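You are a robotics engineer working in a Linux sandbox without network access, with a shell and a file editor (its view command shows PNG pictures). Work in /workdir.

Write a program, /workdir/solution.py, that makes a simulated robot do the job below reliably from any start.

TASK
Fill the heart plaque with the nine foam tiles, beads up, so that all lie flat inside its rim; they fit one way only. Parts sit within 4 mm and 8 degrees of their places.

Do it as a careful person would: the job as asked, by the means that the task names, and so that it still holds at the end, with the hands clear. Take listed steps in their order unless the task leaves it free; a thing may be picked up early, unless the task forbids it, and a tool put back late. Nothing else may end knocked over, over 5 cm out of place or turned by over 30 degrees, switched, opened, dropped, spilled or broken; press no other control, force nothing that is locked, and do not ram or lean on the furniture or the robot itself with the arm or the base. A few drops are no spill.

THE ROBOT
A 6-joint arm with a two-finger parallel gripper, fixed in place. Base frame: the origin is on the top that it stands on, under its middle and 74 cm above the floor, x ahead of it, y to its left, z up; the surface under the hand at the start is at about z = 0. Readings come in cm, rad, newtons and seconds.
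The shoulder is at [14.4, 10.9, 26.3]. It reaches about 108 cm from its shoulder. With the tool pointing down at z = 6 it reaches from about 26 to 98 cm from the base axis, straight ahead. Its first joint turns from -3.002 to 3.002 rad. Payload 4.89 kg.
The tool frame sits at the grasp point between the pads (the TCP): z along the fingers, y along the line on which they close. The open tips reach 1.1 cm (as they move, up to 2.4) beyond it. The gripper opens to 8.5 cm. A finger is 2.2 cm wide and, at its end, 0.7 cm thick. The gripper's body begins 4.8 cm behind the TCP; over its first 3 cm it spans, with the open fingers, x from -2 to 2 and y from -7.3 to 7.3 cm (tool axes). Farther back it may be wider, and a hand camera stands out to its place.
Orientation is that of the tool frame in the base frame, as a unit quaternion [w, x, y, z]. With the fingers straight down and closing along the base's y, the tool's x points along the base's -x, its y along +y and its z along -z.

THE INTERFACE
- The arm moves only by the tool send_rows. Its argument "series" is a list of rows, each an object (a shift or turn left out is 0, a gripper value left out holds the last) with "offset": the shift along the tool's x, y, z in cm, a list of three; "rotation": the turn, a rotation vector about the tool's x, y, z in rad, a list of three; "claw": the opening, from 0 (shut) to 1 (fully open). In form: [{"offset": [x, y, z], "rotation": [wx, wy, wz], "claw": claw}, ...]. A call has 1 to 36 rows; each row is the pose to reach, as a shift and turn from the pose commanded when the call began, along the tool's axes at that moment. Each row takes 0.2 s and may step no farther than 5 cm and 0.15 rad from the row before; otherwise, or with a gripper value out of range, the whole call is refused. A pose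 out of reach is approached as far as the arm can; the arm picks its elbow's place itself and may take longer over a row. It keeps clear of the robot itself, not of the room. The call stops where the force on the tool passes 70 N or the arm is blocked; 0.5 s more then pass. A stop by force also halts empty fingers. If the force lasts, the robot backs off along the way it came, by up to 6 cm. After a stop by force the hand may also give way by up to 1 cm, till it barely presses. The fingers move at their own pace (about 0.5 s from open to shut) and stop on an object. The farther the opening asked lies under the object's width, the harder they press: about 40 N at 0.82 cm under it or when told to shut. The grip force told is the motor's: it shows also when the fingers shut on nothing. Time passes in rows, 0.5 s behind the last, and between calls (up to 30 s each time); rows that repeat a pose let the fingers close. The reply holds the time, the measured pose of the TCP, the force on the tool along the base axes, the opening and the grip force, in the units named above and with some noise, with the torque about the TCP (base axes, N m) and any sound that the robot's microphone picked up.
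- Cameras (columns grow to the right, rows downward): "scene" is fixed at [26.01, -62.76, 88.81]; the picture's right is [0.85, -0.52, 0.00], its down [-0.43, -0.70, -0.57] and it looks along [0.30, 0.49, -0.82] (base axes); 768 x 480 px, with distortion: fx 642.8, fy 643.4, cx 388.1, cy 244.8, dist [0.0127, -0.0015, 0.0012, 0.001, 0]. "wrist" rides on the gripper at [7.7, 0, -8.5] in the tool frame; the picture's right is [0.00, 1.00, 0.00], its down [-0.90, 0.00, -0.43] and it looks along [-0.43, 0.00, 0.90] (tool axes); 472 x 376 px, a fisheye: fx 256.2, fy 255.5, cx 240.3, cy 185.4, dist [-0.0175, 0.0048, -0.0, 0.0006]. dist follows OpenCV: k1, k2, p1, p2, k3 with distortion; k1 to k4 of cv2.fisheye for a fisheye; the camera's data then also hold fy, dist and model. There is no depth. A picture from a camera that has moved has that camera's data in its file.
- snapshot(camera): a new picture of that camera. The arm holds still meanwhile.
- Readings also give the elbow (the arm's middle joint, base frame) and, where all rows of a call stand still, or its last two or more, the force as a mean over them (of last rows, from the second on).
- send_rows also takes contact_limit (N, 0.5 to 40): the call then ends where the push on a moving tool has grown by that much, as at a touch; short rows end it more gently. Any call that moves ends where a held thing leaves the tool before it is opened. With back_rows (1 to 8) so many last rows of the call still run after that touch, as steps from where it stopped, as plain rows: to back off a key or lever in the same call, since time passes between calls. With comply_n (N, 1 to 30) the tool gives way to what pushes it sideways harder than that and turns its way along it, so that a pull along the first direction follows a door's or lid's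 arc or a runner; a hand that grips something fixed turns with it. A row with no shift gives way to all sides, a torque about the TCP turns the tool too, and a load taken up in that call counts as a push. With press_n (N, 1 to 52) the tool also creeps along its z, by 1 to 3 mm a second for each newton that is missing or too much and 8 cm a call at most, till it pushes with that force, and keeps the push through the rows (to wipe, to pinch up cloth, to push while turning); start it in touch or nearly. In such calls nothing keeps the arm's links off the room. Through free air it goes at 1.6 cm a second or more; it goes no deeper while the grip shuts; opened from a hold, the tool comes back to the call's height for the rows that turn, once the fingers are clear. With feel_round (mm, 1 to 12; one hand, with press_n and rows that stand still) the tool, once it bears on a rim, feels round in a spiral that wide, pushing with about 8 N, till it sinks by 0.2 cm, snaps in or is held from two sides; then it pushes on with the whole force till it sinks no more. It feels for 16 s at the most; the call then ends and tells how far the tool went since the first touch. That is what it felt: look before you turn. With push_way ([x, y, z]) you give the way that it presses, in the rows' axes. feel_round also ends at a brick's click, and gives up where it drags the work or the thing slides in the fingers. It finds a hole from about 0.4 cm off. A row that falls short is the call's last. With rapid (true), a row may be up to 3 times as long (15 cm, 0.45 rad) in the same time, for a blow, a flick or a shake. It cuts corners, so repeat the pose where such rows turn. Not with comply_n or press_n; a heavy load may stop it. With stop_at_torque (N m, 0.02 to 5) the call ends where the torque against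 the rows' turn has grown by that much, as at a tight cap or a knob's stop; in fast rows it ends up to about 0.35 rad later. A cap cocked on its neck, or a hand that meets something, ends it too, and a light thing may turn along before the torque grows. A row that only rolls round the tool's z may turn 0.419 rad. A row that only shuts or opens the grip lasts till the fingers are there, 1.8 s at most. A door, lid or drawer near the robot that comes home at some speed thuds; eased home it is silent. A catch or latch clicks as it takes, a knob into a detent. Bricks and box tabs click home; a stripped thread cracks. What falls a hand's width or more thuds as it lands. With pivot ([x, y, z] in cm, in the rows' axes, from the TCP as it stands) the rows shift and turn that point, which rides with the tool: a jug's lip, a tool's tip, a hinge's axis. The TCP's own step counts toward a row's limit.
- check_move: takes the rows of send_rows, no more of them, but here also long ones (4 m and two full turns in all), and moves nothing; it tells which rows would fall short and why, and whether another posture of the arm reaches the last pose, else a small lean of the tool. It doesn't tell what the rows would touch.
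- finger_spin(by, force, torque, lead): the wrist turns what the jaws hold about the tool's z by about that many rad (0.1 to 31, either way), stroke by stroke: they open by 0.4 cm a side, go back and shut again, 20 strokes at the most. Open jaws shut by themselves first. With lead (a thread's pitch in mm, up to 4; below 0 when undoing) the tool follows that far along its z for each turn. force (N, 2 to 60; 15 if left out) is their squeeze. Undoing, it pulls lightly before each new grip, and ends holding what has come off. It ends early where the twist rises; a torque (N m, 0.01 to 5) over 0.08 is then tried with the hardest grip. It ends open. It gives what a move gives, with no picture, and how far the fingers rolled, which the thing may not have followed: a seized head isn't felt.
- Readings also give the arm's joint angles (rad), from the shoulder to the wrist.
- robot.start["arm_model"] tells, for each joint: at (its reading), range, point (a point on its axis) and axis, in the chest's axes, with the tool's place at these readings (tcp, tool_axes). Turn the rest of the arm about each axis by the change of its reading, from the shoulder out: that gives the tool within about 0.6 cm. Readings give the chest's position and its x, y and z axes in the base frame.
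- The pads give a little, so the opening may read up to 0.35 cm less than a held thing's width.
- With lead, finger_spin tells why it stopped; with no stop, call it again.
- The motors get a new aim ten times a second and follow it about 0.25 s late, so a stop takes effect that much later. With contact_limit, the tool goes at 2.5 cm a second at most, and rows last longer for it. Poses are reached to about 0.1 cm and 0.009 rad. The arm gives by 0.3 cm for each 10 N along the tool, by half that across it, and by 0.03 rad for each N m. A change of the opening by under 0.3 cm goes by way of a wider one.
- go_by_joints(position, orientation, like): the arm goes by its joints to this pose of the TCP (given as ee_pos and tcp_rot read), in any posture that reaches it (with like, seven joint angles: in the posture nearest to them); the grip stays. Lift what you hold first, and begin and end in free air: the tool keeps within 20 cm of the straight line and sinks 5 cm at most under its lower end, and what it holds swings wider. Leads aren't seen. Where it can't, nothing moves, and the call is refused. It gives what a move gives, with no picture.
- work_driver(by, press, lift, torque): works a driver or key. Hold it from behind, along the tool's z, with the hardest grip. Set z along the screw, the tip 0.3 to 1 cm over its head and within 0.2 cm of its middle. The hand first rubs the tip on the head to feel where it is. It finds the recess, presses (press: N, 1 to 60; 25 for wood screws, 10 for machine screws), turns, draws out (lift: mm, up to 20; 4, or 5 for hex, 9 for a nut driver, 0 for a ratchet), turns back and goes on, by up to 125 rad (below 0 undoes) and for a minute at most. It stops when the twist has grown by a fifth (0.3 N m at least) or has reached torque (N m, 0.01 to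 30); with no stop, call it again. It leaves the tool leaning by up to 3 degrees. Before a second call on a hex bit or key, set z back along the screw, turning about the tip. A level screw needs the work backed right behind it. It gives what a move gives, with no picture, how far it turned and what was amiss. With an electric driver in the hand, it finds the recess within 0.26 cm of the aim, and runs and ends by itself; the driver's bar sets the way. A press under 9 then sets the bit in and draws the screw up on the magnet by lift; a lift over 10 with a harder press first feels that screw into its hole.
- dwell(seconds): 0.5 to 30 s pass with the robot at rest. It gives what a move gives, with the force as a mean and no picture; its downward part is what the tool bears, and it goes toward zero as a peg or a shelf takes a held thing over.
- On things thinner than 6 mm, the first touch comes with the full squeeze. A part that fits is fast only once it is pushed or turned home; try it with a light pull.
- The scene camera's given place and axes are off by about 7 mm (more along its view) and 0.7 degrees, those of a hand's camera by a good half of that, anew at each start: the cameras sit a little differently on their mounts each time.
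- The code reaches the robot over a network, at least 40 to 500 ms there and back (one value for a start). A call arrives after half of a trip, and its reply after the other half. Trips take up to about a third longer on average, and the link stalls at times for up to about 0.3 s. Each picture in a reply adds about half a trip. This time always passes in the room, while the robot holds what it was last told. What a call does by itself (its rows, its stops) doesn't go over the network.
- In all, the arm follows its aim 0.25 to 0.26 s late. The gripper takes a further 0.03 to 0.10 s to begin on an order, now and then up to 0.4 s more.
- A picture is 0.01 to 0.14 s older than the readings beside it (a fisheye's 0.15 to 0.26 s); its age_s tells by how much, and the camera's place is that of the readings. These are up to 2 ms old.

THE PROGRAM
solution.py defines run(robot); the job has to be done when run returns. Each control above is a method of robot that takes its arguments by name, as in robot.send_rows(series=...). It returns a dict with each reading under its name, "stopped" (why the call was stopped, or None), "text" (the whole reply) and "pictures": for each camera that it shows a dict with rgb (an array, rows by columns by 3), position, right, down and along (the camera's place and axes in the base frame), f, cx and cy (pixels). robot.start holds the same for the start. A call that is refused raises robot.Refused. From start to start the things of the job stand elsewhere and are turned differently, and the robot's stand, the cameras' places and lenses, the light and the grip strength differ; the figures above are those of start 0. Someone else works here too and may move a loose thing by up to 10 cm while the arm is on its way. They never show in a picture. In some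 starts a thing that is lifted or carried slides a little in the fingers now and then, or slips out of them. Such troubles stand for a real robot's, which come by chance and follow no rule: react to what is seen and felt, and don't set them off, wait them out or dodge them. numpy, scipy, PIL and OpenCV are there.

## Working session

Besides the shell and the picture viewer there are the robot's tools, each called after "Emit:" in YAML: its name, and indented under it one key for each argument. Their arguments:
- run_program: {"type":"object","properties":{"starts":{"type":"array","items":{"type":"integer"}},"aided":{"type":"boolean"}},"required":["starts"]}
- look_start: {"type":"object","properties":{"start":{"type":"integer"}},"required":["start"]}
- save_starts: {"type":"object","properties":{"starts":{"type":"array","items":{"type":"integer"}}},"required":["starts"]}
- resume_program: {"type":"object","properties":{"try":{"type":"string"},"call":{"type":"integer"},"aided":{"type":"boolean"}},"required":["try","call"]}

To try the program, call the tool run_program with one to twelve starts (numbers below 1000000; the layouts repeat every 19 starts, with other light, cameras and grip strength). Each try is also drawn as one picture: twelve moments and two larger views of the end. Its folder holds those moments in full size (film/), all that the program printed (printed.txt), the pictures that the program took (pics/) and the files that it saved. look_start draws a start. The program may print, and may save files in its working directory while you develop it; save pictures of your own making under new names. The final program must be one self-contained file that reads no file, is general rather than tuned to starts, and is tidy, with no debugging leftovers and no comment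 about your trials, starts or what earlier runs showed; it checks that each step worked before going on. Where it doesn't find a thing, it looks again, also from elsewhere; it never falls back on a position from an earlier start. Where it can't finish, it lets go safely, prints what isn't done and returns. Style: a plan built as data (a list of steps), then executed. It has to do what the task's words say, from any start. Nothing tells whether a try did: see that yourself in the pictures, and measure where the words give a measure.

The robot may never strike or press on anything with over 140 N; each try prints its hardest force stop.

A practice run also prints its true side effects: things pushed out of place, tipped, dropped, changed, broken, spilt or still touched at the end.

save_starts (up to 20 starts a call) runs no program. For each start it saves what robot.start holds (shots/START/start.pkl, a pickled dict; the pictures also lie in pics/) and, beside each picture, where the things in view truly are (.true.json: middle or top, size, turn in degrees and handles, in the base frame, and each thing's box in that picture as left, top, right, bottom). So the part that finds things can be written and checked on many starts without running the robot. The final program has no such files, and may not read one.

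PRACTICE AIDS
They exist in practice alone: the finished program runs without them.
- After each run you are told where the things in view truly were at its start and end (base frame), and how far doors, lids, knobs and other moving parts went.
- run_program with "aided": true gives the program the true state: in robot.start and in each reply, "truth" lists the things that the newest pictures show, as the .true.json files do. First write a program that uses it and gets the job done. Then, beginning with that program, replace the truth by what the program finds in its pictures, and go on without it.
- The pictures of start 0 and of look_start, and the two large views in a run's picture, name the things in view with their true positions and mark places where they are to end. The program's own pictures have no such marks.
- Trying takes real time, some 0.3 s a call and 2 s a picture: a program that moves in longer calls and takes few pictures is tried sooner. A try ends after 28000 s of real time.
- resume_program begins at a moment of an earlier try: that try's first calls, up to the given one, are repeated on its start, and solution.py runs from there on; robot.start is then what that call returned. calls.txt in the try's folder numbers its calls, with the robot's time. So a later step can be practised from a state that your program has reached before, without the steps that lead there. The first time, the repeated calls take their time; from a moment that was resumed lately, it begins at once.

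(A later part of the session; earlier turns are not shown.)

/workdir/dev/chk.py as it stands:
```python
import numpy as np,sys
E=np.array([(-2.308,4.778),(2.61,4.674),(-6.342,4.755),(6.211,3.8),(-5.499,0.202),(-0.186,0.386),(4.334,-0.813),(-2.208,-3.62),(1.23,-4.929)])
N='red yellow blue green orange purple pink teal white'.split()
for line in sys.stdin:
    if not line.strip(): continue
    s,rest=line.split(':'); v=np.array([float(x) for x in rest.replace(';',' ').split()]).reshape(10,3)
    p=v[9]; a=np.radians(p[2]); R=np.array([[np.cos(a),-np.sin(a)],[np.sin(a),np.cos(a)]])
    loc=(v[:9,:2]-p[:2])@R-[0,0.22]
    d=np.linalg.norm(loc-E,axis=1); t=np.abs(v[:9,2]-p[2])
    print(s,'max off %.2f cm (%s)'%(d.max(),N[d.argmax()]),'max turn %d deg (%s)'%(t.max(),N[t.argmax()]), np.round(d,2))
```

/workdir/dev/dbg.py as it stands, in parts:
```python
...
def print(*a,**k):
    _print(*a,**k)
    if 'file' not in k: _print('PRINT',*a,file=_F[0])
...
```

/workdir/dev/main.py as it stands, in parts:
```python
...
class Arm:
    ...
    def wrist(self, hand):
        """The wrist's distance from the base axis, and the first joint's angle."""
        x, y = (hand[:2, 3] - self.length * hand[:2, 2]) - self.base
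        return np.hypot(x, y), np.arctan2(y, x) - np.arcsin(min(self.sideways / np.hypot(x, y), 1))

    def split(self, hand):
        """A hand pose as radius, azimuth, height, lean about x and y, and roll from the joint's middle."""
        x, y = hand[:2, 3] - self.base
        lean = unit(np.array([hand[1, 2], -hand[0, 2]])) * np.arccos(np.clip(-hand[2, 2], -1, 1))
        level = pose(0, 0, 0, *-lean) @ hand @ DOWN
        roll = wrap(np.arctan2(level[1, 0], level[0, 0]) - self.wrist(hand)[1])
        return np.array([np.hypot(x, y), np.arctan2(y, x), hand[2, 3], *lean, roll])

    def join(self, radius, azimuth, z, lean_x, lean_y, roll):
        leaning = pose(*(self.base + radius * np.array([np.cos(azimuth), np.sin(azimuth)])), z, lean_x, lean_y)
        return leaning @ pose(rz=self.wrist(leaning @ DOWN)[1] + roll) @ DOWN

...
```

Emit:
run_program:
  starts: [210,211,212,213,214,215,216,217,218]
  aided: false

```text
start 210: the program ran to its end; ended at 559 s after 409 calls; force stops 0; side effects: none; picture: runs/015_start210/film.png
truly, at the start (base frame, cm): foam tile middle [33.2, 62.6, 1.8], turned -20.0 degrees; foam tile middle [-15.8, 48.4, 1.8], turned -10.0 degrees; foam tile middle [32.3, 80.8, 1.8], turned -105.0 degrees; foam tile middle [-5.8, 45.0, 1.8], turned -37.0 degrees; foam tile middle [42.0, 66.0, 1.8], turned 54.0 degrees; foam tile middle [-2.6, 61.3, 1.8], turned 157.0 degrees; foam tile middle [16.5, 37.7, 1.8], turned -105.0 degrees; foam tile middle [-8.6, 54.5, 1.8], turned -135.0 degrees; foam tile middle [4.5, 79.2, 1.0], turned 53.0 degrees; heart plaque middle [10.8, 53.6, 1.6], turned 45.0 degrees; heart mosaic board middle [10.6, 53.7, 0.8], turned 45.0 degrees
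truly, at the end (base frame, cm): foam tile middle [5.4, 55.5, 2.7], turned 44.0 degrees; foam tile middle [9.0, 59.1, 2.7], turned 45.0 degrees; foam tile middle [2.6, 52.8, 2.7], turned 44.0 degrees; foam tile middle [12.2, 61.0, 2.7], turned 44.0 degrees; foam tile middle [6.3, 50.1, 2.7], turned 44.0 degrees; foam tile middle [10.0, 54.0, 2.7], turned 45.0 degrees; foam tile middle [14.2, 56.4, 2.7], turned 45.0 degrees; foam tile middle [11.4, 49.6, 2.7], turned 45.0 degrees; foam tile middle [14.8, 51.2, 2.7], turned 45.0 degrees; heart plaque middle [10.7, 53.6, 1.6], turned 45.0 degrees; heart mosaic board middle [10.6, 53.7, 0.8], turned 45.0 degrees
All nine tiles lie flat in the heart.

start 211: the program ran to its end; ended at 640 s after 426 calls; force stops 0; side effects: none; picture: runs/015_start211/film.png
truly, at the start (base frame, cm): foam tile middle [64.2, 5.1, 1.0], turned -21.0 degrees; foam tile middle [38.8, -28.2, 1.5], turned 34.0 degrees; foam tile middle [68.9, -8.9, 1.6], turned 122.0 degrees; foam tile middle [33.7, 1.7, 1.8], turned 39.0 degrees; foam tile middle [48.8, -41.1, 1.0], turned -118.0 degrees; foam tile middle [53.3, 3.5, 1.8], turned -58.0 degrees; foam tile middle [41.3, 6.8, 1.8], turned -145.0 degrees; foam tile middle [63.9, -41.5, 1.8], turned 153.0 degrees; foam tile middle [75.2, -46.2, 1.8], turned 170.0 degrees; white paper pad middle [49.1, 26.5, 1.5], turned -46.0 degrees; heart plaque middle [53.6, -17.8, 1.6], turned -45.0 degrees; heart mosaic board middle [53.7, -17.7, 0.8], turned -45.0 degrees; blue paper pad middle [37.1, 38.5, 1.1], turned -46.0 degrees
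truly, at the end (base frame, cm): foam tile middle [55.6, -12.7, 2.7], turned -48.0 degrees; foam tile middle [59.0, -16.5, 2.7], turned -48.0 degrees; foam tile middle [52.9, -9.7, 2.7], turned -48.0 degrees; foam tile middle [60.7, -19.7, 2.7], turned -48.0 degrees; foam tile middle [50.1, -13.4, 2.7], turned -47.0 degrees; foam tile middle [53.9, -17.1, 2.7], turned -48.0 degrees; foam tile middle [56.1, -21.4, 2.7], turned -48.0 degrees; foam tile middle [49.6, -18.4, 2.7], turned -48.0 degrees; foam tile middle [50.8, -22.0, 2.7], turned -47.0 degrees; heart plaque middle [53.5, -17.8, 1.6], turned -47.0 degrees; heart mosaic board middle [53.7, -17.7, 0.8], turned -45.0 degrees
All nine tiles lie flat in the heart.

start 212: the program ran to its end; ended at 541 s after 386 calls; force stops 0; side effects: none; picture: runs/015_start212/film.png
truly, at the start (base frame, cm): foam tile middle [4.3, 73.2, 1.5], turned 166.0 degrees; foam tile middle [-17.1, 40.0, 1.8], turned -35.0 degrees; foam tile middle [17.5, 61.4, 1.8], turned 46.0 degrees; foam tile middle [5.9, 29.3, 1.8], turned -19.0 degrees; foam tile middle [29.6, 42.6, 1.0], turned 50.0 degrees; foam tile middle [-3.8, 41.0, 1.8], turned 166.0 degrees; foam tile middle [19.8, 37.0, 1.4], turned -121.0 degrees; foam tile middle [15.1, 78.9, 1.8], turned 47.0 degrees; foam tile middle [36.0, 58.7, 1.8], turned 132.0 degrees; heart plaque middle [7.2, 50.0, 1.6], turned 45.0 degrees; heart mosaic board middle [7.1, 50.2, 0.8], turned 45.0 degrees
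truly, at the end (base frame, cm): foam tile middle [2.0, 52.1, 2.7], turned 46.0 degrees; foam tile middle [5.7, 55.6, 2.7], turned 45.0 degrees; foam tile middle [-0.8, 49.2, 2.7], turned 45.0 degrees; foam tile middle [8.8, 57.4, 2.7], turned 45.0 degrees; foam tile middle [2.9, 46.6, 2.7], turned 45.0 degrees; foam tile middle [6.6, 50.5, 2.7], turned 45.0 degrees; foam tile middle [10.8, 52.9, 2.7], turned 45.0 degrees; foam tile middle [8.0, 46.1, 2.7], turned 45.0 degrees; foam tile middle [11.5, 47.7, 2.7], turned 45.0 degrees; heart plaque middle [7.3, 50.1, 1.6], turned 45.0 degrees; heart mosaic board middle [7.1, 50.2, 0.8], turned 45.0 degrees
All nine tiles lie flat in the heart.

start 213: the program ran to its end; ended at 591 s after 401 calls; force stops 0; side effects: none; picture: runs/015_start213/film.png
truly, at the start (base frame, cm): foam tile middle [30.6, 72.3, 1.8], turned 138.0 degrees; foam tile middle [-10.5, 38.9, 1.8], turned -44.0 degrees; foam tile middle [38.7, 79.0, 1.8], turned -153.0 degrees; foam tile middle [-5.6, 56.0, 1.5], turned 4.0 degrees; foam tile middle [47.7, 72.9, 1.8], turned -83.0 degrees; foam tile middle [-0.7, 33.7, 1.8], turned -84.0 degrees; foam tile middle [24.3, 40.4, 1.8], turned -152.0 degrees; foam tile middle [39.2, 66.1, 1.8], turned 55.0 degrees; foam tile middle [9.7, 69.0, 1.7], turned 119.0 degrees; heart mosaic board middle [17.7, 53.7, 0.8], turned 45.0 degrees; heart plaque middle [17.8, 53.6, 1.6], turned 45.0 degrees
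truly, at the end (base frame, cm): foam tile middle [12.5, 55.4, 2.7], turned 45.0 degrees; foam tile middle [16.2, 58.9, 2.7], turned 44.0 degrees; foam tile middle [9.7, 52.7, 2.7], turned 45.0 degrees; foam tile middle [19.3, 60.9, 2.7], turned 45.0 degrees; foam tile middle [13.4, 50.0, 2.7], turned 44.0 degrees; foam tile middle [17.0, 53.8, 2.7], turned 45.0 degrees; foam tile middle [21.3, 56.3, 2.7], turned 45.0 degrees; foam tile middle [18.5, 49.6, 2.7], turned 45.0 degrees; foam tile middle [22.0, 51.0, 2.7], turned 45.0 degrees; heart plaque middle [17.8, 53.5, 1.6], turned 45.0 degrees; heart mosaic board middle [17.7, 53.7, 0.8], turned 45.0 degrees
All nine tiles lie flat in the heart.

start 214: the program ran to its end; ended at 536 s after 390 calls; force stops 0; side effects: none; picture: runs/015_start214/film.png
truly, at the start (base frame, cm): foam tile middle [68.8, -24.8, 1.8], turned -103.0 degrees; foam tile middle [30.7, -1.3, 1.8], turned -105.0 degrees; foam tile middle [81.9, -39.5, 1.8], turned -170.0 degrees; foam tile middle [37.0, -22.4, 1.8], turned 78.0 degrees; foam tile middle [64.8, -45.3, 1.8], turned -106.0 degrees; foam tile middle [44.5, 8.4, 1.8], turned -69.0 degrees; foam tile middle [65.0, 4.7, 1.0], turned 172.0 degrees; foam tile middle [68.7, -8.8, 1.6], turned -80.0 degrees; foam tile middle [47.9, -36.2, 1.6], turned -34.0 degrees; heart mosaic board middle [53.7, -17.7, 0.8], turned -45.0 degrees; heart plaque middle [53.6, -17.8, 1.6], turned -45.0 degrees
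truly, at the end (base frame, cm): foam tile middle [55.5, -12.5, 2.7], turned -45.0 degrees; foam tile middle [59.0, -16.3, 2.7], turned -45.0 degrees; foam tile middle [52.6, -9.7, 2.7], turned -45.0 degrees; foam tile middle [60.8, -19.4, 2.7], turned -45.0 degrees; foam tile middle [50.0, -13.4, 2.7], turned -45.0 degrees; foam tile middle [53.8, -17.0, 2.7], turned -46.0 degrees; foam tile middle [56.3, -21.3, 2.7], turned -46.0 degrees; foam tile middle [49.5, -18.5, 2.7], turned -46.0 degrees; foam tile middle [51.0, -21.9, 2.7], turned -45.0 degrees; heart plaque middle [53.5, -17.8, 1.6], turned -45.0 degrees; heart mosaic board middle [53.7, -17.7, 0.8], turned -45.0 degrees
All nine tiles lie flat in the heart.

start 215: the program ran to its end; ended at 721 s after 458 calls; force stops 0; side effects: none; picture: runs/015_start215/film.png
truly, at the start (base frame, cm): foam tile middle [77.6, -13.2, 1.8], turned 97.0 degrees; foam tile middle [44.4, 14.1, 1.8], turned -127.0 degrees; foam tile middle [82.4, -34.1, 1.8], turned 87.0 degrees; foam tile middle [41.7, -0.7, 1.8], turned -159.0 degrees; foam tile middle [40.1, -18.3, 1.8], turned 9.0 degrees; foam tile middle [67.9, 2.6, 1.0], turned 66.0 degrees; foam tile middle [30.4, 14.8, 1.8], turned 65.0 degrees; foam tile middle [55.4, 9.6, 1.8], turned 172.0 degrees; foam tile middle [45.5, -33.1, 1.0], turned 68.0 degrees; heart plaque middle [53.6, -10.8, 1.6], turned -45.0 degrees; heart mosaic board middle [53.7, -10.6, 0.8], turned -45.0 degrees; white paper pad middle [49.1, 33.6, 1.5], turned -46.0 degrees
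truly, at the end (base frame, cm): foam tile middle [55.4, -5.5, 2.7], turned -45.0 degrees; foam tile middle [58.9, -9.2, 2.7], turned -45.0 degrees; foam tile middle [52.6, -2.7, 2.7], turned -45.0 degrees; foam tile middle [60.9, -12.2, 2.7], turned -44.0 degrees; foam tile middle [50.0, -6.4, 2.7], turned -45.0 degrees; foam tile middle [53.9, -10.1, 2.7], turned -45.0 degrees; foam tile middle [56.2, -14.3, 2.7], turned -45.0 degrees; foam tile middle [49.5, -11.5, 2.7], turned -45.0 degrees; foam tile middle [51.1, -15.0, 2.7], turned -44.0 degrees; heart plaque middle [53.5, -10.8, 1.6], turned -45.0 degrees; heart mosaic board middle [53.7, -10.6, 0.8], turned -45.0 degrees
All nine tiles lie flat in the heart.

start 216: the program ran to its end; ended at 612 s after 406 calls; force stops 0; side effects: none; picture: runs/015_start216/film.png
truly, at the start (base frame, cm): foam tile middle [74.0, 12.7, 1.8], turned 109.0 degrees; foam tile middle [34.7, 26.1, 1.8], turned -137.0 degrees; foam tile middle [85.4, 32.7, 1.8], turned -13.0 degrees; foam tile middle [56.6, 47.9, 1.0], turned 142.0 degrees; foam tile middle [69.2, 52.6, 1.0], turned 111.0 degrees; foam tile middle [38.9, 11.7, 1.8], turned 168.0 degrees; foam tile middle [28.7, 15.7, 1.8], turned -90.0 degrees; foam tile middle [49.2, 11.4, 1.8], turned 88.0 degrees; foam tile middle [62.5, 10.4, 1.8], turned -146.0 degrees; heart plaque middle [50.5, 25.3, 1.6], turned 0.0 degrees; heart mosaic board middle [50.5, 25.5, 0.8], turned 0.0 degrees
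truly, at the end (base frame, cm): foam tile middle [48.2, 30.4, 2.7], turned 0.0 degrees; foam tile middle [53.3, 30.3, 2.7], turned 0.0 degrees; foam tile middle [44.1, 30.4, 2.7], turned 0.0 degrees; foam tile middle [56.8, 29.4, 2.7], turned -1.0 degrees; foam tile middle [44.9, 25.9, 2.7], turned 0.0 degrees; foam tile middle [50.3, 26.1, 2.7], turned 1.0 degrees; foam tile middle [54.9, 24.9, 2.7], turned -1.0 degrees; foam tile middle [48.1, 22.0, 2.7], turned 0.0 degrees; foam tile middle [51.7, 20.7, 2.7], turned 0.0 degrees; heart plaque middle [50.5, 25.3, 1.6], turned 0.0 degrees; heart mosaic board middle [50.5, 25.5, 0.8], turned 0.0 degrees
All nine tiles lie flat in the heart.

start 217: the program ran to its end; ended at 513 s after 404 calls; force stops 0; side effects: none; picture: runs/015_start217/film.png
truly, at the start (base frame, cm): foam tile middle [49.8, 41.9, 1.8], turned -26.0 degrees; foam tile middle [39.2, 15.2, 1.8], turned -45.0 degrees; foam tile middle [68.1, 38.4, 1.8], turned 11.0 degrees; foam tile middle [2.4, 31.3, 1.8], turned 17.0 degrees; foam tile middle [64.7, 16.6, 1.8], turned 68.0 degrees; foam tile middle [13.8, 44.6, 1.8], turned 83.0 degrees; foam tile middle [19.9, 35.4, 1.8], turned 136.0 degrees; foam tile middle [55.8, 25.7, 1.8], turned -88.0 degrees; foam tile middle [50.3, 13.6, 1.6], turned -159.0 degrees
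truly, at the end (base frame, cm): foam tile middle [33.1, 35.4, 2.7], turned 0.0 degrees; foam tile middle [38.2, 35.2, 2.7], turned -1.0 degrees; foam tile middle [29.1, 35.4, 2.7], turned -1.0 degrees; foam tile middle [41.7, 34.3, 2.7], turned 0.0 degrees; foam tile middle [29.8, 30.9, 2.7], turned -1.0 degrees; foam tile middle [35.2, 31.0, 2.7], turned 0.0 degrees; foam tile middle [39.9, 29.7, 2.7], turned -1.0 degrees; foam tile middle [33.1, 26.9, 2.7], turned 0.0 degrees; foam tile middle [36.6, 25.6, 2.7], turned -1.0 degrees; heart plaque middle [35.4, 30.2, 1.6], turned 0.0 degrees; heart mosaic board middle [35.5, 30.5, 0.8], turned 0.0 degrees
All nine tiles lie flat in the heart.

start 218: the program ran to its end; ended at 528 s after 400 calls; force stops 0; side effects: none; picture: runs/015_start218/film.png
truly, at the start (base frame, cm): foam tile middle [67.9, 16.0, 1.8], turned 165.0 degrees; foam tile middle [18.2, 35.5, 1.8], turned -75.0 degrees; foam tile middle [77.4, 42.7, 1.8], turned -18.0 degrees; foam tile middle [26.6, 19.0, 1.8], turned -69.0 degrees; foam tile middle [44.4, 9.7, 1.0], turned -31.0 degrees; foam tile middle [40.5, 53.3, 1.0], turned -98.0 degrees; foam tile middle [30.6, 33.1, 1.8], turned -11.0 degrees; foam tile middle [68.3, 32.1, 1.8], turned 102.0 degrees; foam tile middle [81.1, 27.8, 1.8], turned 172.0 degrees; white paper pad middle [11.0, 58.5, 1.5], turned -1.0 degrees; blue paper pad middle [-6.0, 58.5, 1.1], turned -1.0 degrees; heart plaque middle [45.5, 30.3, 1.6], turned 0.0 degrees; heart mosaic board middle [45.5, 30.5, 0.8], turned 0.0 degrees
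truly, at the end (base frame, cm): foam tile middle [43.3, 35.3, 2.7], turned -1.0 degrees; foam tile middle [48.3, 35.1, 2.7], turned -2.0 degrees; foam tile middle [39.2, 35.4, 2.7], turned -2.0 degrees; foam tile middle [51.8, 34.1, 2.7], turned -2.0 degrees; foam tile middle [40.0, 30.9, 2.7], turned -2.0 degrees; foam tile middle [45.2, 30.9, 2.7], turned -2.0 degrees; foam tile middle [49.9, 29.6, 2.7], turned -2.0 degrees; foam tile middle [43.1, 26.9, 2.7], turned -2.0 degrees; foam tile middle [46.5, 25.6, 2.7], turned -2.0 degrees; heart plaque middle [45.5, 30.2, 1.6], turned -1.0 degrees; heart mosaic board middle [45.5, 30.5, 0.8], turned 0.0 degrees
All nine tiles lie flat in the heart.
```

```bash
cd /workdir && python dev/chk.py <<'E'
210: 5.4 55.5 44; 9.0 59.1 45; 2.6 52.8 44; 12.2 61.0 44; 6.3 50.1 44; 10.0 54.0 45; 14.2 56.4 45; 11.4 49.6 45; 14.8 51.2 45; 10.7 53.6 45
211: 55.6 -12.7 -48; 59.0 -16.5 -48; 52.9 -9.7 -48; 60.7 -19.7 -48; 50.1 -13.4 -47; 53.9 -17.1 -48; 56.1 -21.4 -48; 49.6 -18.4 -48; 50.8 -22.0 -47; 53.5 -17.8 -47
212: 2.0 52.1 46; 5.7 55.6 45; -0.8 49.2 45; 8.8 57.4 45; 2.9 46.6 45; 6.6 50.5 45; 10.8 52.9 45; 8.0 46.1 45; 11.5 47.7 45; 7.3 50.1 45
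213: 12.5 55.4 45; 16.2 58.9 44; 9.7 52.7 45; 19.3 60.9 45; 13.4 50.0 44; 17.0 53.8 45; 21.3 56.3 45; 18.5 49.6 45; 22.0 51.0 45; 17.8 53.5 45
214: 55.5 -12.5 -45; 59.0 -16.3 -45; 52.6 -9.7 -45; 60.8 -19.4 -45; 50.0 -13.4 -45; 53.8 -17.0 -46; 56.3 -21.3 -46; 49.5 -18.5 -46; 51.0 -21.9 -45; 53.5 -17.8 -45
215: 55.4 -5.5 -45; 58.9 -9.2 -45; 52.6 -2.7 -45; 60.9 -12.2 -44; 50.0 -6.4 -45; 53.9 -10.1 -45; 56.2 -14.3 -45; 49.5 -11.5 -45; 51.1 -15.0 -44; 53.5 -10.8 -45
216: 48.2 30.4 0; 53.3 30.3 0; 44.1 30.4 0; 56.8 29.4 -1; 44.9 25.9 0; 50.3 26.1 1; 54.9 24.9 -1; 48.1 22.0 0; 51.7 20.7 0; 50.5 25.3 0
217: 33.1 35.4 0; 38.2 35.2 -1; 29.1 35.4 -1; 41.7 34.3 0; 29.8 30.9 -1; 35.2 31.0 0; 39.9 29.7 -1; 33.1 26.9 0; 36.6 25.6 -1; 35.4 30.2 0
218: 43.3 35.3 -1; 48.3 35.1 -2; 39.2 35.4 -2; 51.8 34.1 -2; 40.0 30.9 -2; 45.2 30.9 -2; 49.9 29.6 -2; 43.1 26.9 -2; 46.5 25.6 -2; 45.5 30.2 -1
E
cmp solution.py dev/main.py && cmp solution.py runs/015_start218/solution.py && cmp solution.py runs/014_start200/solution.py && echo same; grep -nE "truth|open\(|pickle|imwrite|np\.save|np\.load" solution.py
```

```text
210 max off 0.23 cm (orange) max turn 1 deg (red) [0.13 0.21 0.19 0.17 0.23 0.17 0.16 0.15 0.12]
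211 max off 0.19 cm (yellow) max turn 1 deg (red) [0.02 0.19 0.11 0.1  0.1  0.17 0.08 0.14 0.13]
212 max off 0.23 cm (orange) max turn 1 deg (red) [0.17 0.19 0.12 0.08 0.23 0.17 0.16 0.15 0.06]
213 max off 0.24 cm (purple) max turn 1 deg (yellow) [0.13 0.1  0.19 0.17 0.23 0.24 0.16 0.16 0.04]
214 max off 0.24 cm (purple) max turn 1 deg (purple) [0.17 0.23 0.12 0.08 0.23 0.24 0.16 0.15 0.11]
215 max off 0.23 cm (orange) max turn 1 deg (green) [0.13 0.1  0.12 0.22 0.23 0.17 0.06 0.15 0.06]
216 max off 0.22 cm (yellow) max turn 1 deg (green) [0.1  0.22 0.14 0.12 0.2  0.19 0.2  0.22 0.11]
217 max off 0.30 cm (orange) max turn 1 deg (yellow) [0.2  0.22 0.23 0.12 0.3  0.19 0.19 0.14 0.11]
218 max off 0.20 cm (white) max turn 1 deg (yellow) [0.07 0.12 0.12 0.02 0.18 0.15 0.1  0.15 0.2 ]
same
653:    def in_the_open(self, spot):
664:                doubts = sum(distance(spot, old) < 5 for old in visited) + (not self.in_the_open(spot))
```

View /workdir/runs/014_start204/film.png

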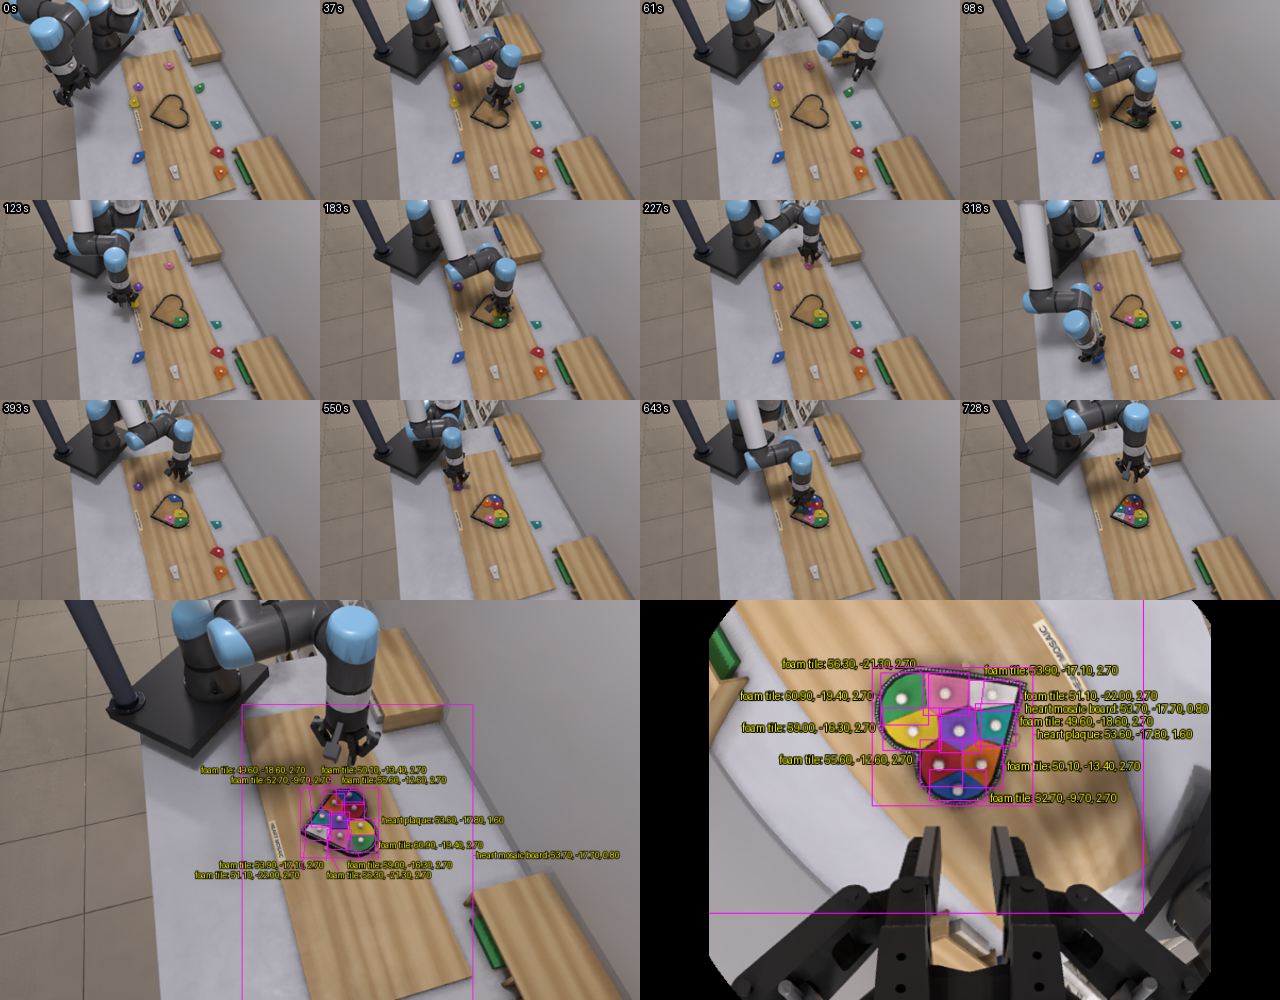

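```bash
cd /workdir && ls runs/015_start218/pics | tail -8; ls runs/015_start218/pics | wc -l; python - <<'E'
import glob,cv2,numpy as np
ims=[]
for d in sorted(glob.glob('runs/01[45]_start2*')):
    f=sorted(glob.glob(d+'/pics/*wrist*.png')+glob.glob(d+'/pics/*wrist*.jpg'))
    im=cv2.imread(f[-1]); im=cv2.resize(im[0:300,60:420],(360,300)); cv2.putText(im,d[-3:],(5,25),0,0.8,(0,0,255),2); ims.append(im)
while len(ims)<20: ims.append(np.zeros_like(ims[0]))
cv2.imwrite('dev/final_grid.png',np.vstack([np.hstack(ims[i:i+5]) for i in range(0,20,5)]))
E
```

```text
434_wrist.json
434_wrist.png
438_wrist.json
438_wrist.png
441_wrist.json
441_wrist.png
444_wrist.json
444_wrist.png
182
```

View /workdir/dev/final_grid.png

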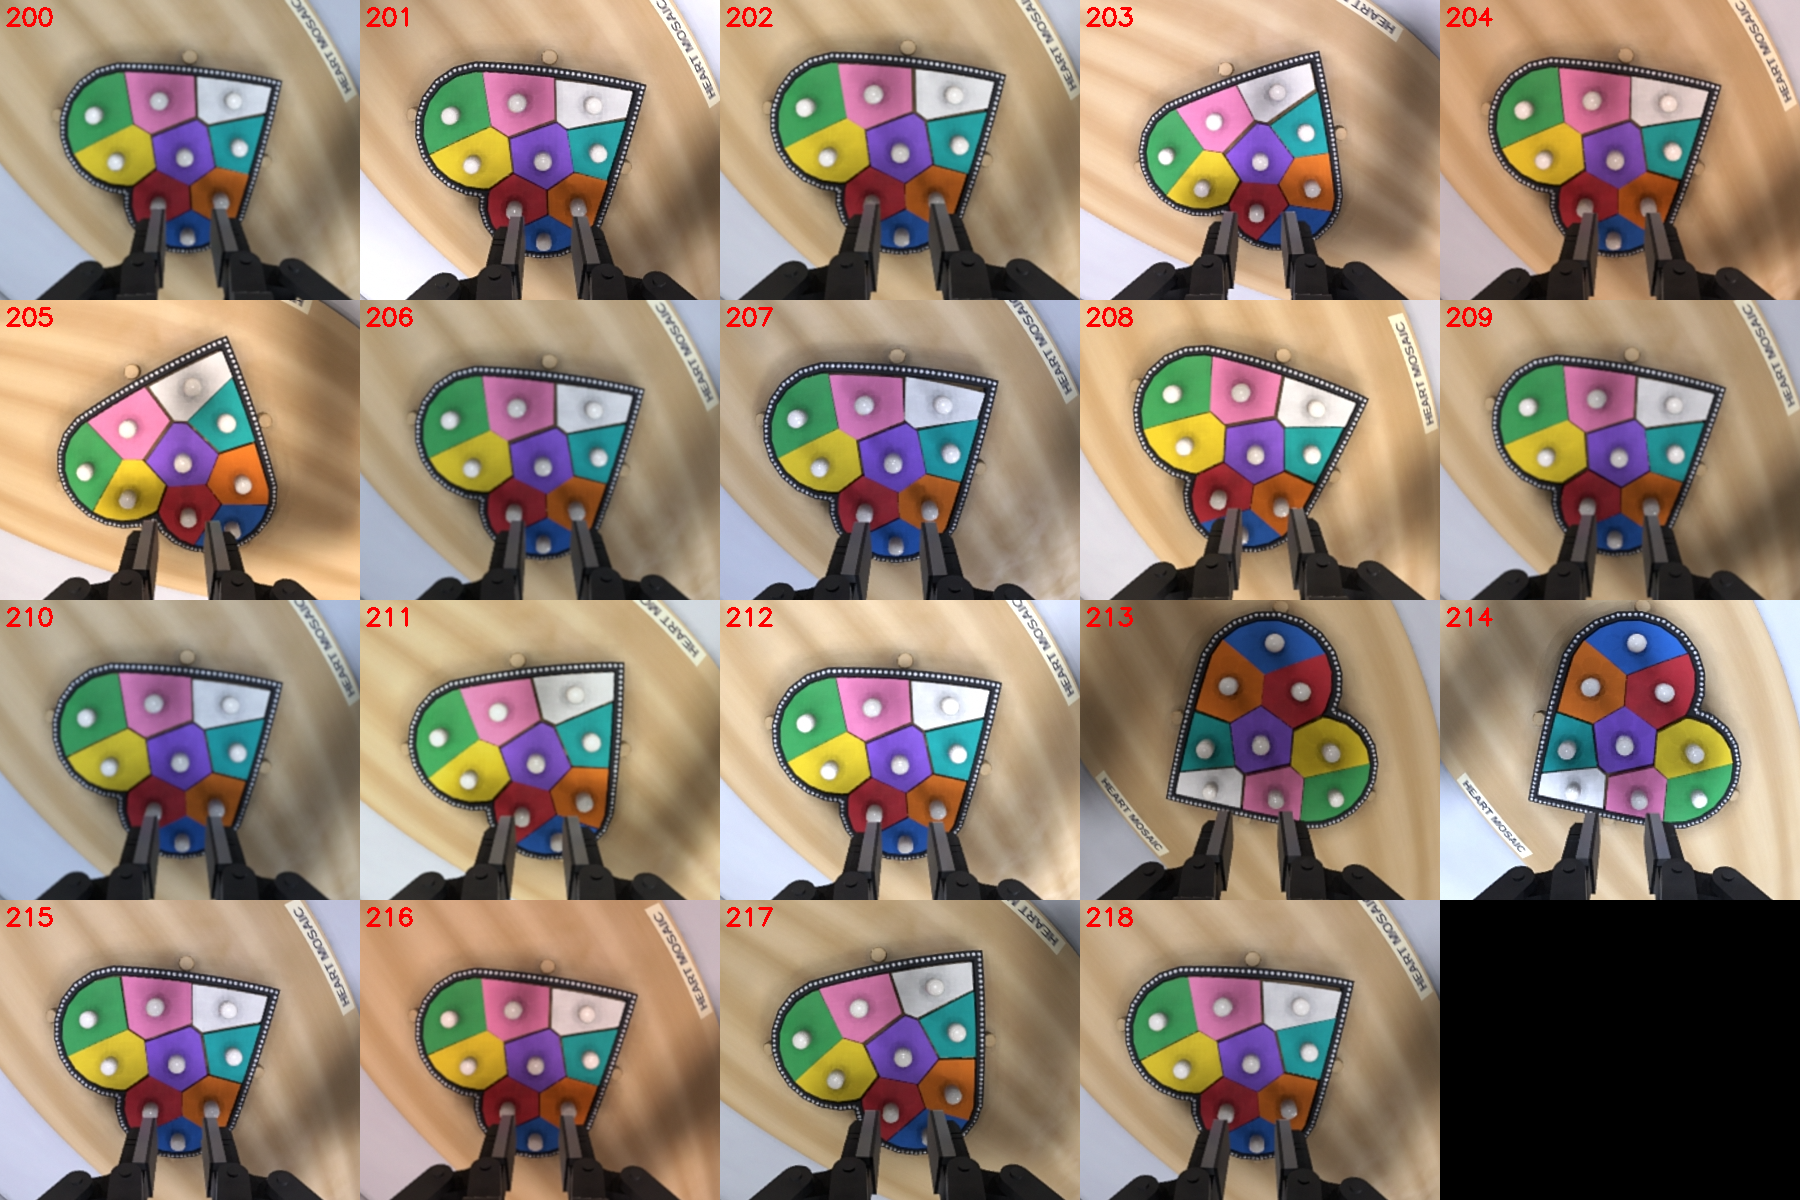

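```bash
cd /workdir && sed -n 1,75p runs/014_start206/calls.txt | tr '\n' ';'; echo; ls runs/014_start206/pics/*.png | head -24 | xargs -n1 basename | tr '\n' ' '; python - <<'E'
import glob,cv2,numpy as np
def sheet(fs,name,cols=8):
    ims=[]
    for f in fs:
        im=cv2.resize(cv2.imread(f),(236,188)); cv2.putText(im,f.split('/')[-1][:3],(5,20),0,0.6,(0,0,255),2); ims.append(im)
    while len(ims)%cols: ims.append(np.zeros_like(ims[0]))
    cv2.imwrite(name,np.vstack([np.hstack(ims[i:i+cols]) for i in range(0,len(ims),cols)]))
a=sorted(glob.glob('runs/014_start206/pics/*wrist.png'))[5:21]
b=sorted(glob.glob('runs/014_start205/pics/*wrist.png'))
print(len(b))
sheet(a,'dev/s206.png'); sheet(b[40:104],'dev/s205.png')
E
```

```text
1 1.6 s send_rows;2 2.7 s check_move;3 7.1 s send_rows;4 7.2 s snapshot;5 11.6 s send_rows;6 13.3 s send_rows;7 15.5 s send_rows;8 15.6 s check_move;9 17.6 s send_rows;10 17.6 s snapshot;11 17.8 s check_move;12 21.4 s send_rows;13 21.5 s snapshot;14 21.6 s check_move;15 25.2 s send_rows;16 25.4 s snapshot;17 25.5 s check_move;18 29.1 s send_rows;19 29.2 s snapshot;20 31.9 s check_move;21 36.7 s send_rows;22 36.8 s snapshot;23 37.2 s check_move;24 39.0 s send_rows;25 39.1 s snapshot;26 39.2 s check_move;27 40.8 s send_rows;28 40.9 s snapshot;29 41.3 s check_move;30 42.6 s send_rows;31 45.6 s send_rows;32 45.7 s snapshot;33 48.2 s send_rows;34 49.5 s send_rows;35 50.9 s send_rows;36 54.1 s send_rows;37 54.2 s snapshot;38 56.8 s send_rows;39 58.2 s send_rows;40 59.2 s send_rows;41 59.3 s check_move;42 61.1 s send_rows;43 61.1 s snapshot;44 61.5 s check_move;45 63.1 s send_rows;46 63.2 s snapshot;47 63.5 s check_move;48 65.1 s send_rows;49 65.2 s snapshot;50 65.8 s check_move;51 67.4 s send_rows;52 70.0 s send_rows;53 70.1 s snapshot;54 72.6 s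 send_rows;55 74.0 s send_rows;56 74.7 s send_rows;57 76.5 s send_rows;58 77.5 s send_rows;59 78.5 s send_rows;60 80.2 s send_rows;61 81.5 s send_rows;62 82.7 s send_rows;63 82.8 s check_move;64 84.6 s send_rows;65 84.7 s snapshot;66 85.1 s check_move;67 86.7 s send_rows;68 86.8 s snapshot;69 86.9 s check_move;70 88.5 s send_rows;71 88.6 s snapshot;72 91.5 s check_move;73 94.7 s send_rows;74 94.8 s snapshot;75 95.2 s check_move;
000_scene.png 000_wrist.png 005_wrist.png 012_wrist.png 016_wrist.png 019_wrist.png 023_wrist.png 027_wrist.png 030_wrist.png 033_wrist.png 038_wrist.png 045_wrist.png 052_wrist.png 055_wrist.png 059_wrist.png 063_wrist.png 078_wrist.png 081_wrist.png 084_wrist.png 088_wrist.png 092_wrist.png 095_wrist.png 100_wrist.png 106_wrist.png 110
```

View /workdir/dev/s206.png

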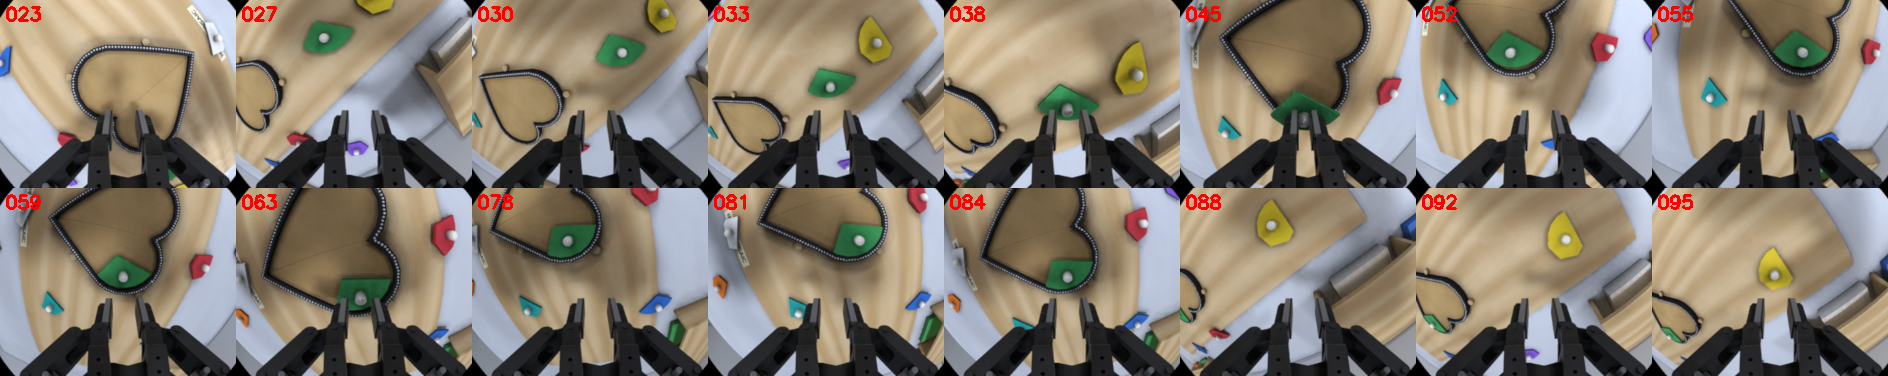

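View /workdir/dev/s205.png

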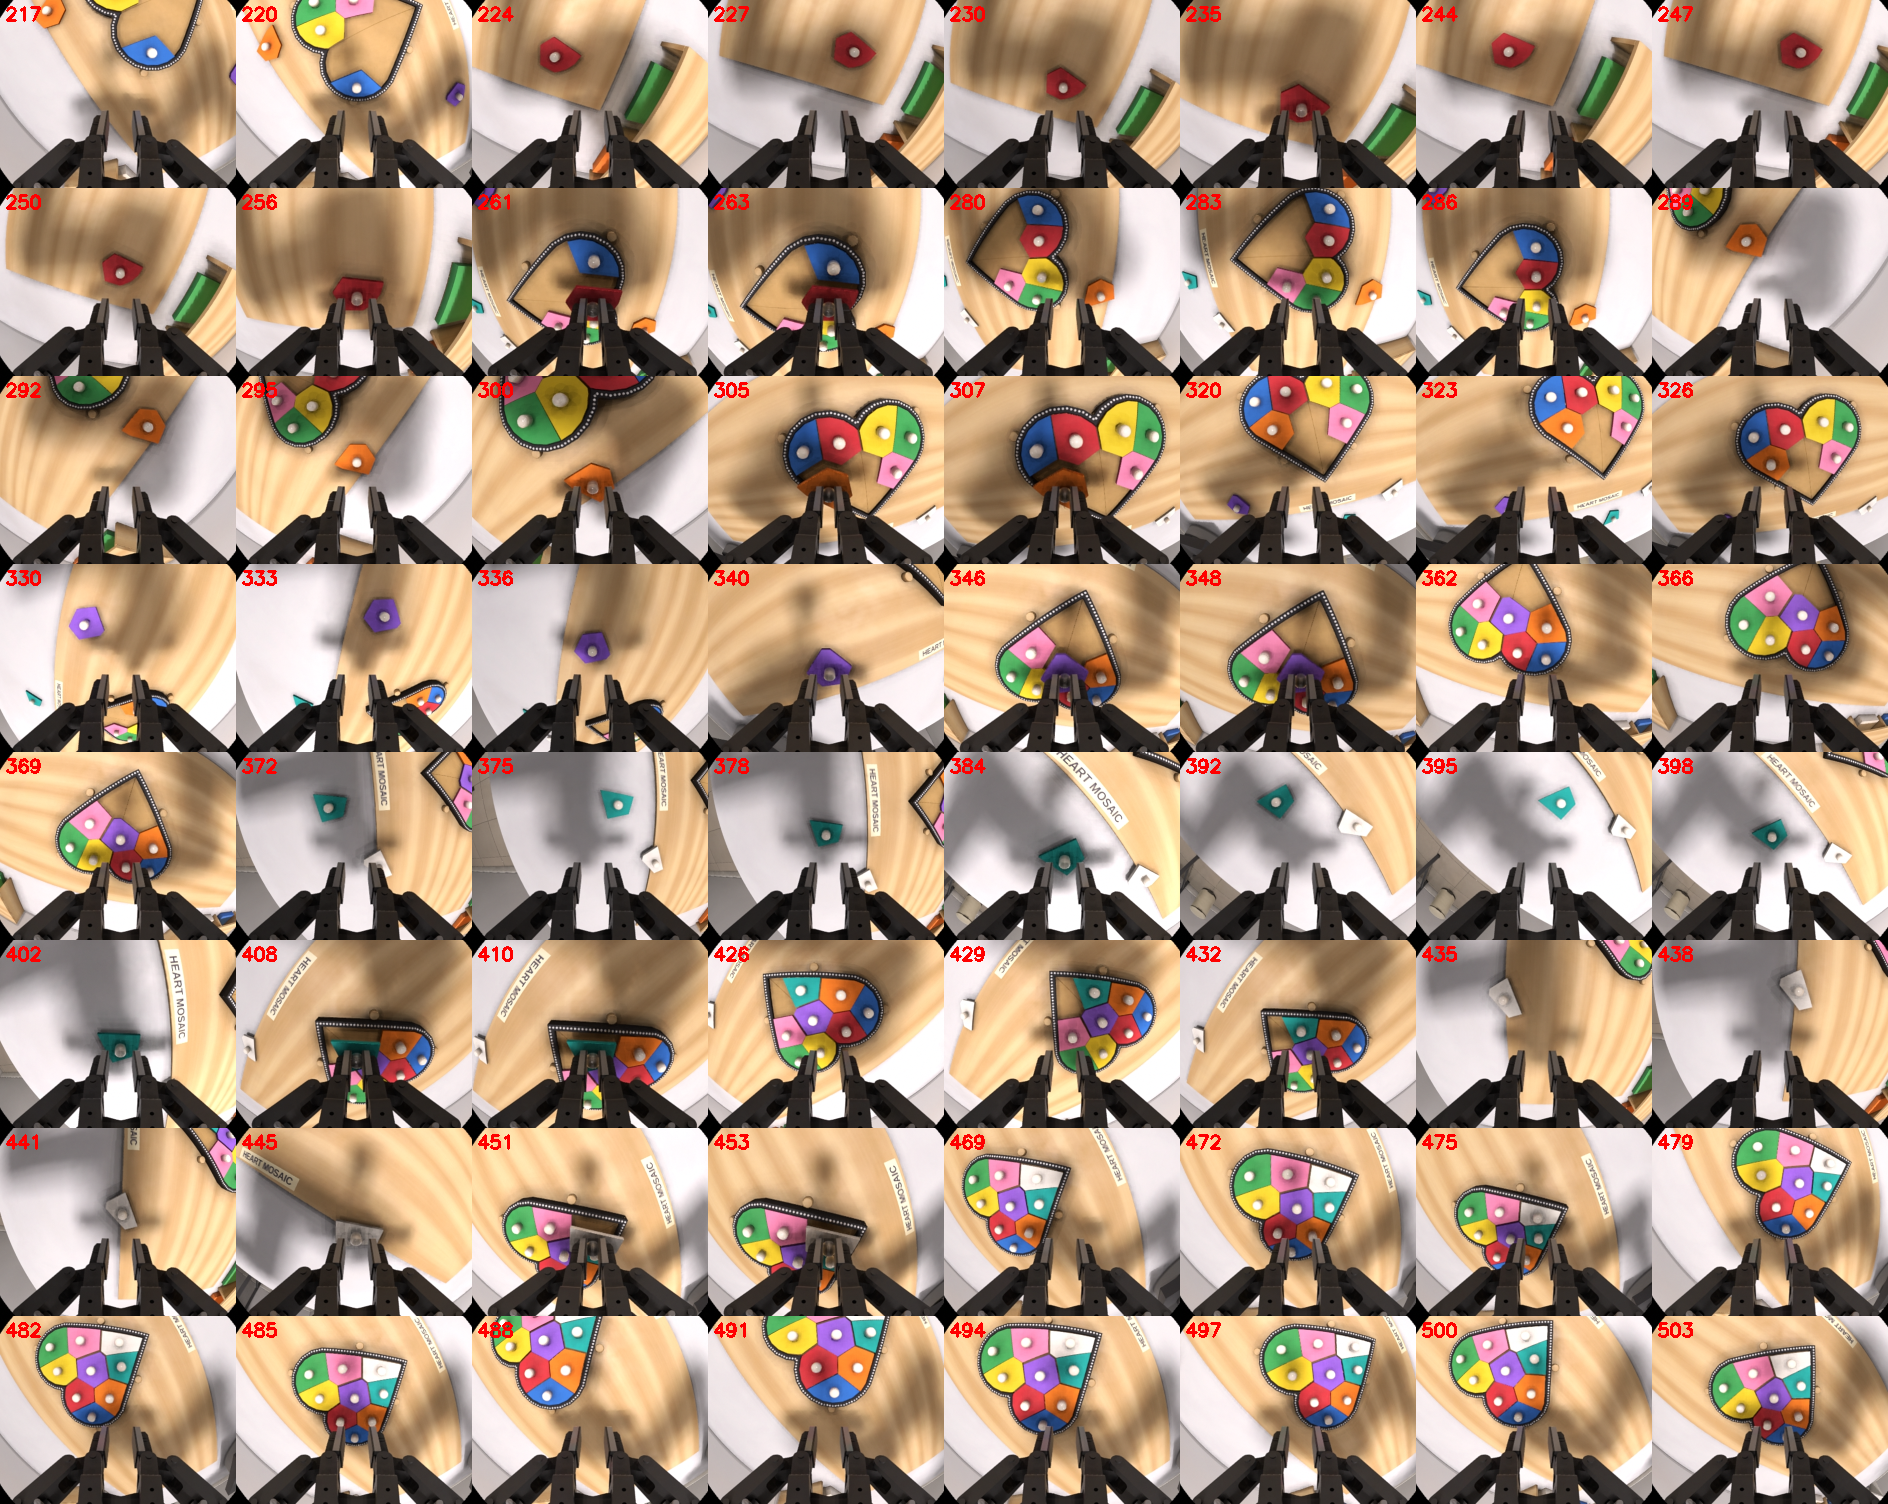

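```bash
cd /workdir && python - <<'E'
import glob
calls=[l.split() for l in open('runs/014_start205/calls.txt')]
snaps=[i for i,c in enumerate(calls) if c[-1]=='snapshot']
pics=sorted(p.split('/')[-1] for p in glob.glob('runs/014_start205/pics/*.png') if not p.split('/')[-1].startswith('000'))
print(len(snaps),len(pics))
for n in ('235','384','256'):
    k=[p[:3] for p in pics].index(n)
    print(n,'; '.join(' '.join(c) for c in calls[snaps[k]:snaps[k+1]+1]))
E
```

```text
109 109
235 204 253.4 s snapshot; 205 255.8 s send_rows; 206 257.2 s send_rows; 207 258.6 s send_rows; 208 260.0 s send_rows; 209 261.3 s send_rows; 210 261.4 s check_move; 211 263.0 s send_rows; 212 263.1 s snapshot
384 343 423.3 s snapshot; 344 425.7 s send_rows; 345 427.1 s send_rows; 346 428.7 s send_rows; 347 430.1 s send_rows; 348 431.0 s send_rows; 349 431.1 s check_move; 350 432.7 s send_rows; 351 432.8 s snapshot
256 223 272.6 s snapshot; 224 275.0 s send_rows; 225 276.4 s send_rows; 226 277.8 s send_rows; 227 281.6 s send_rows; 228 281.7 s snapshot
```

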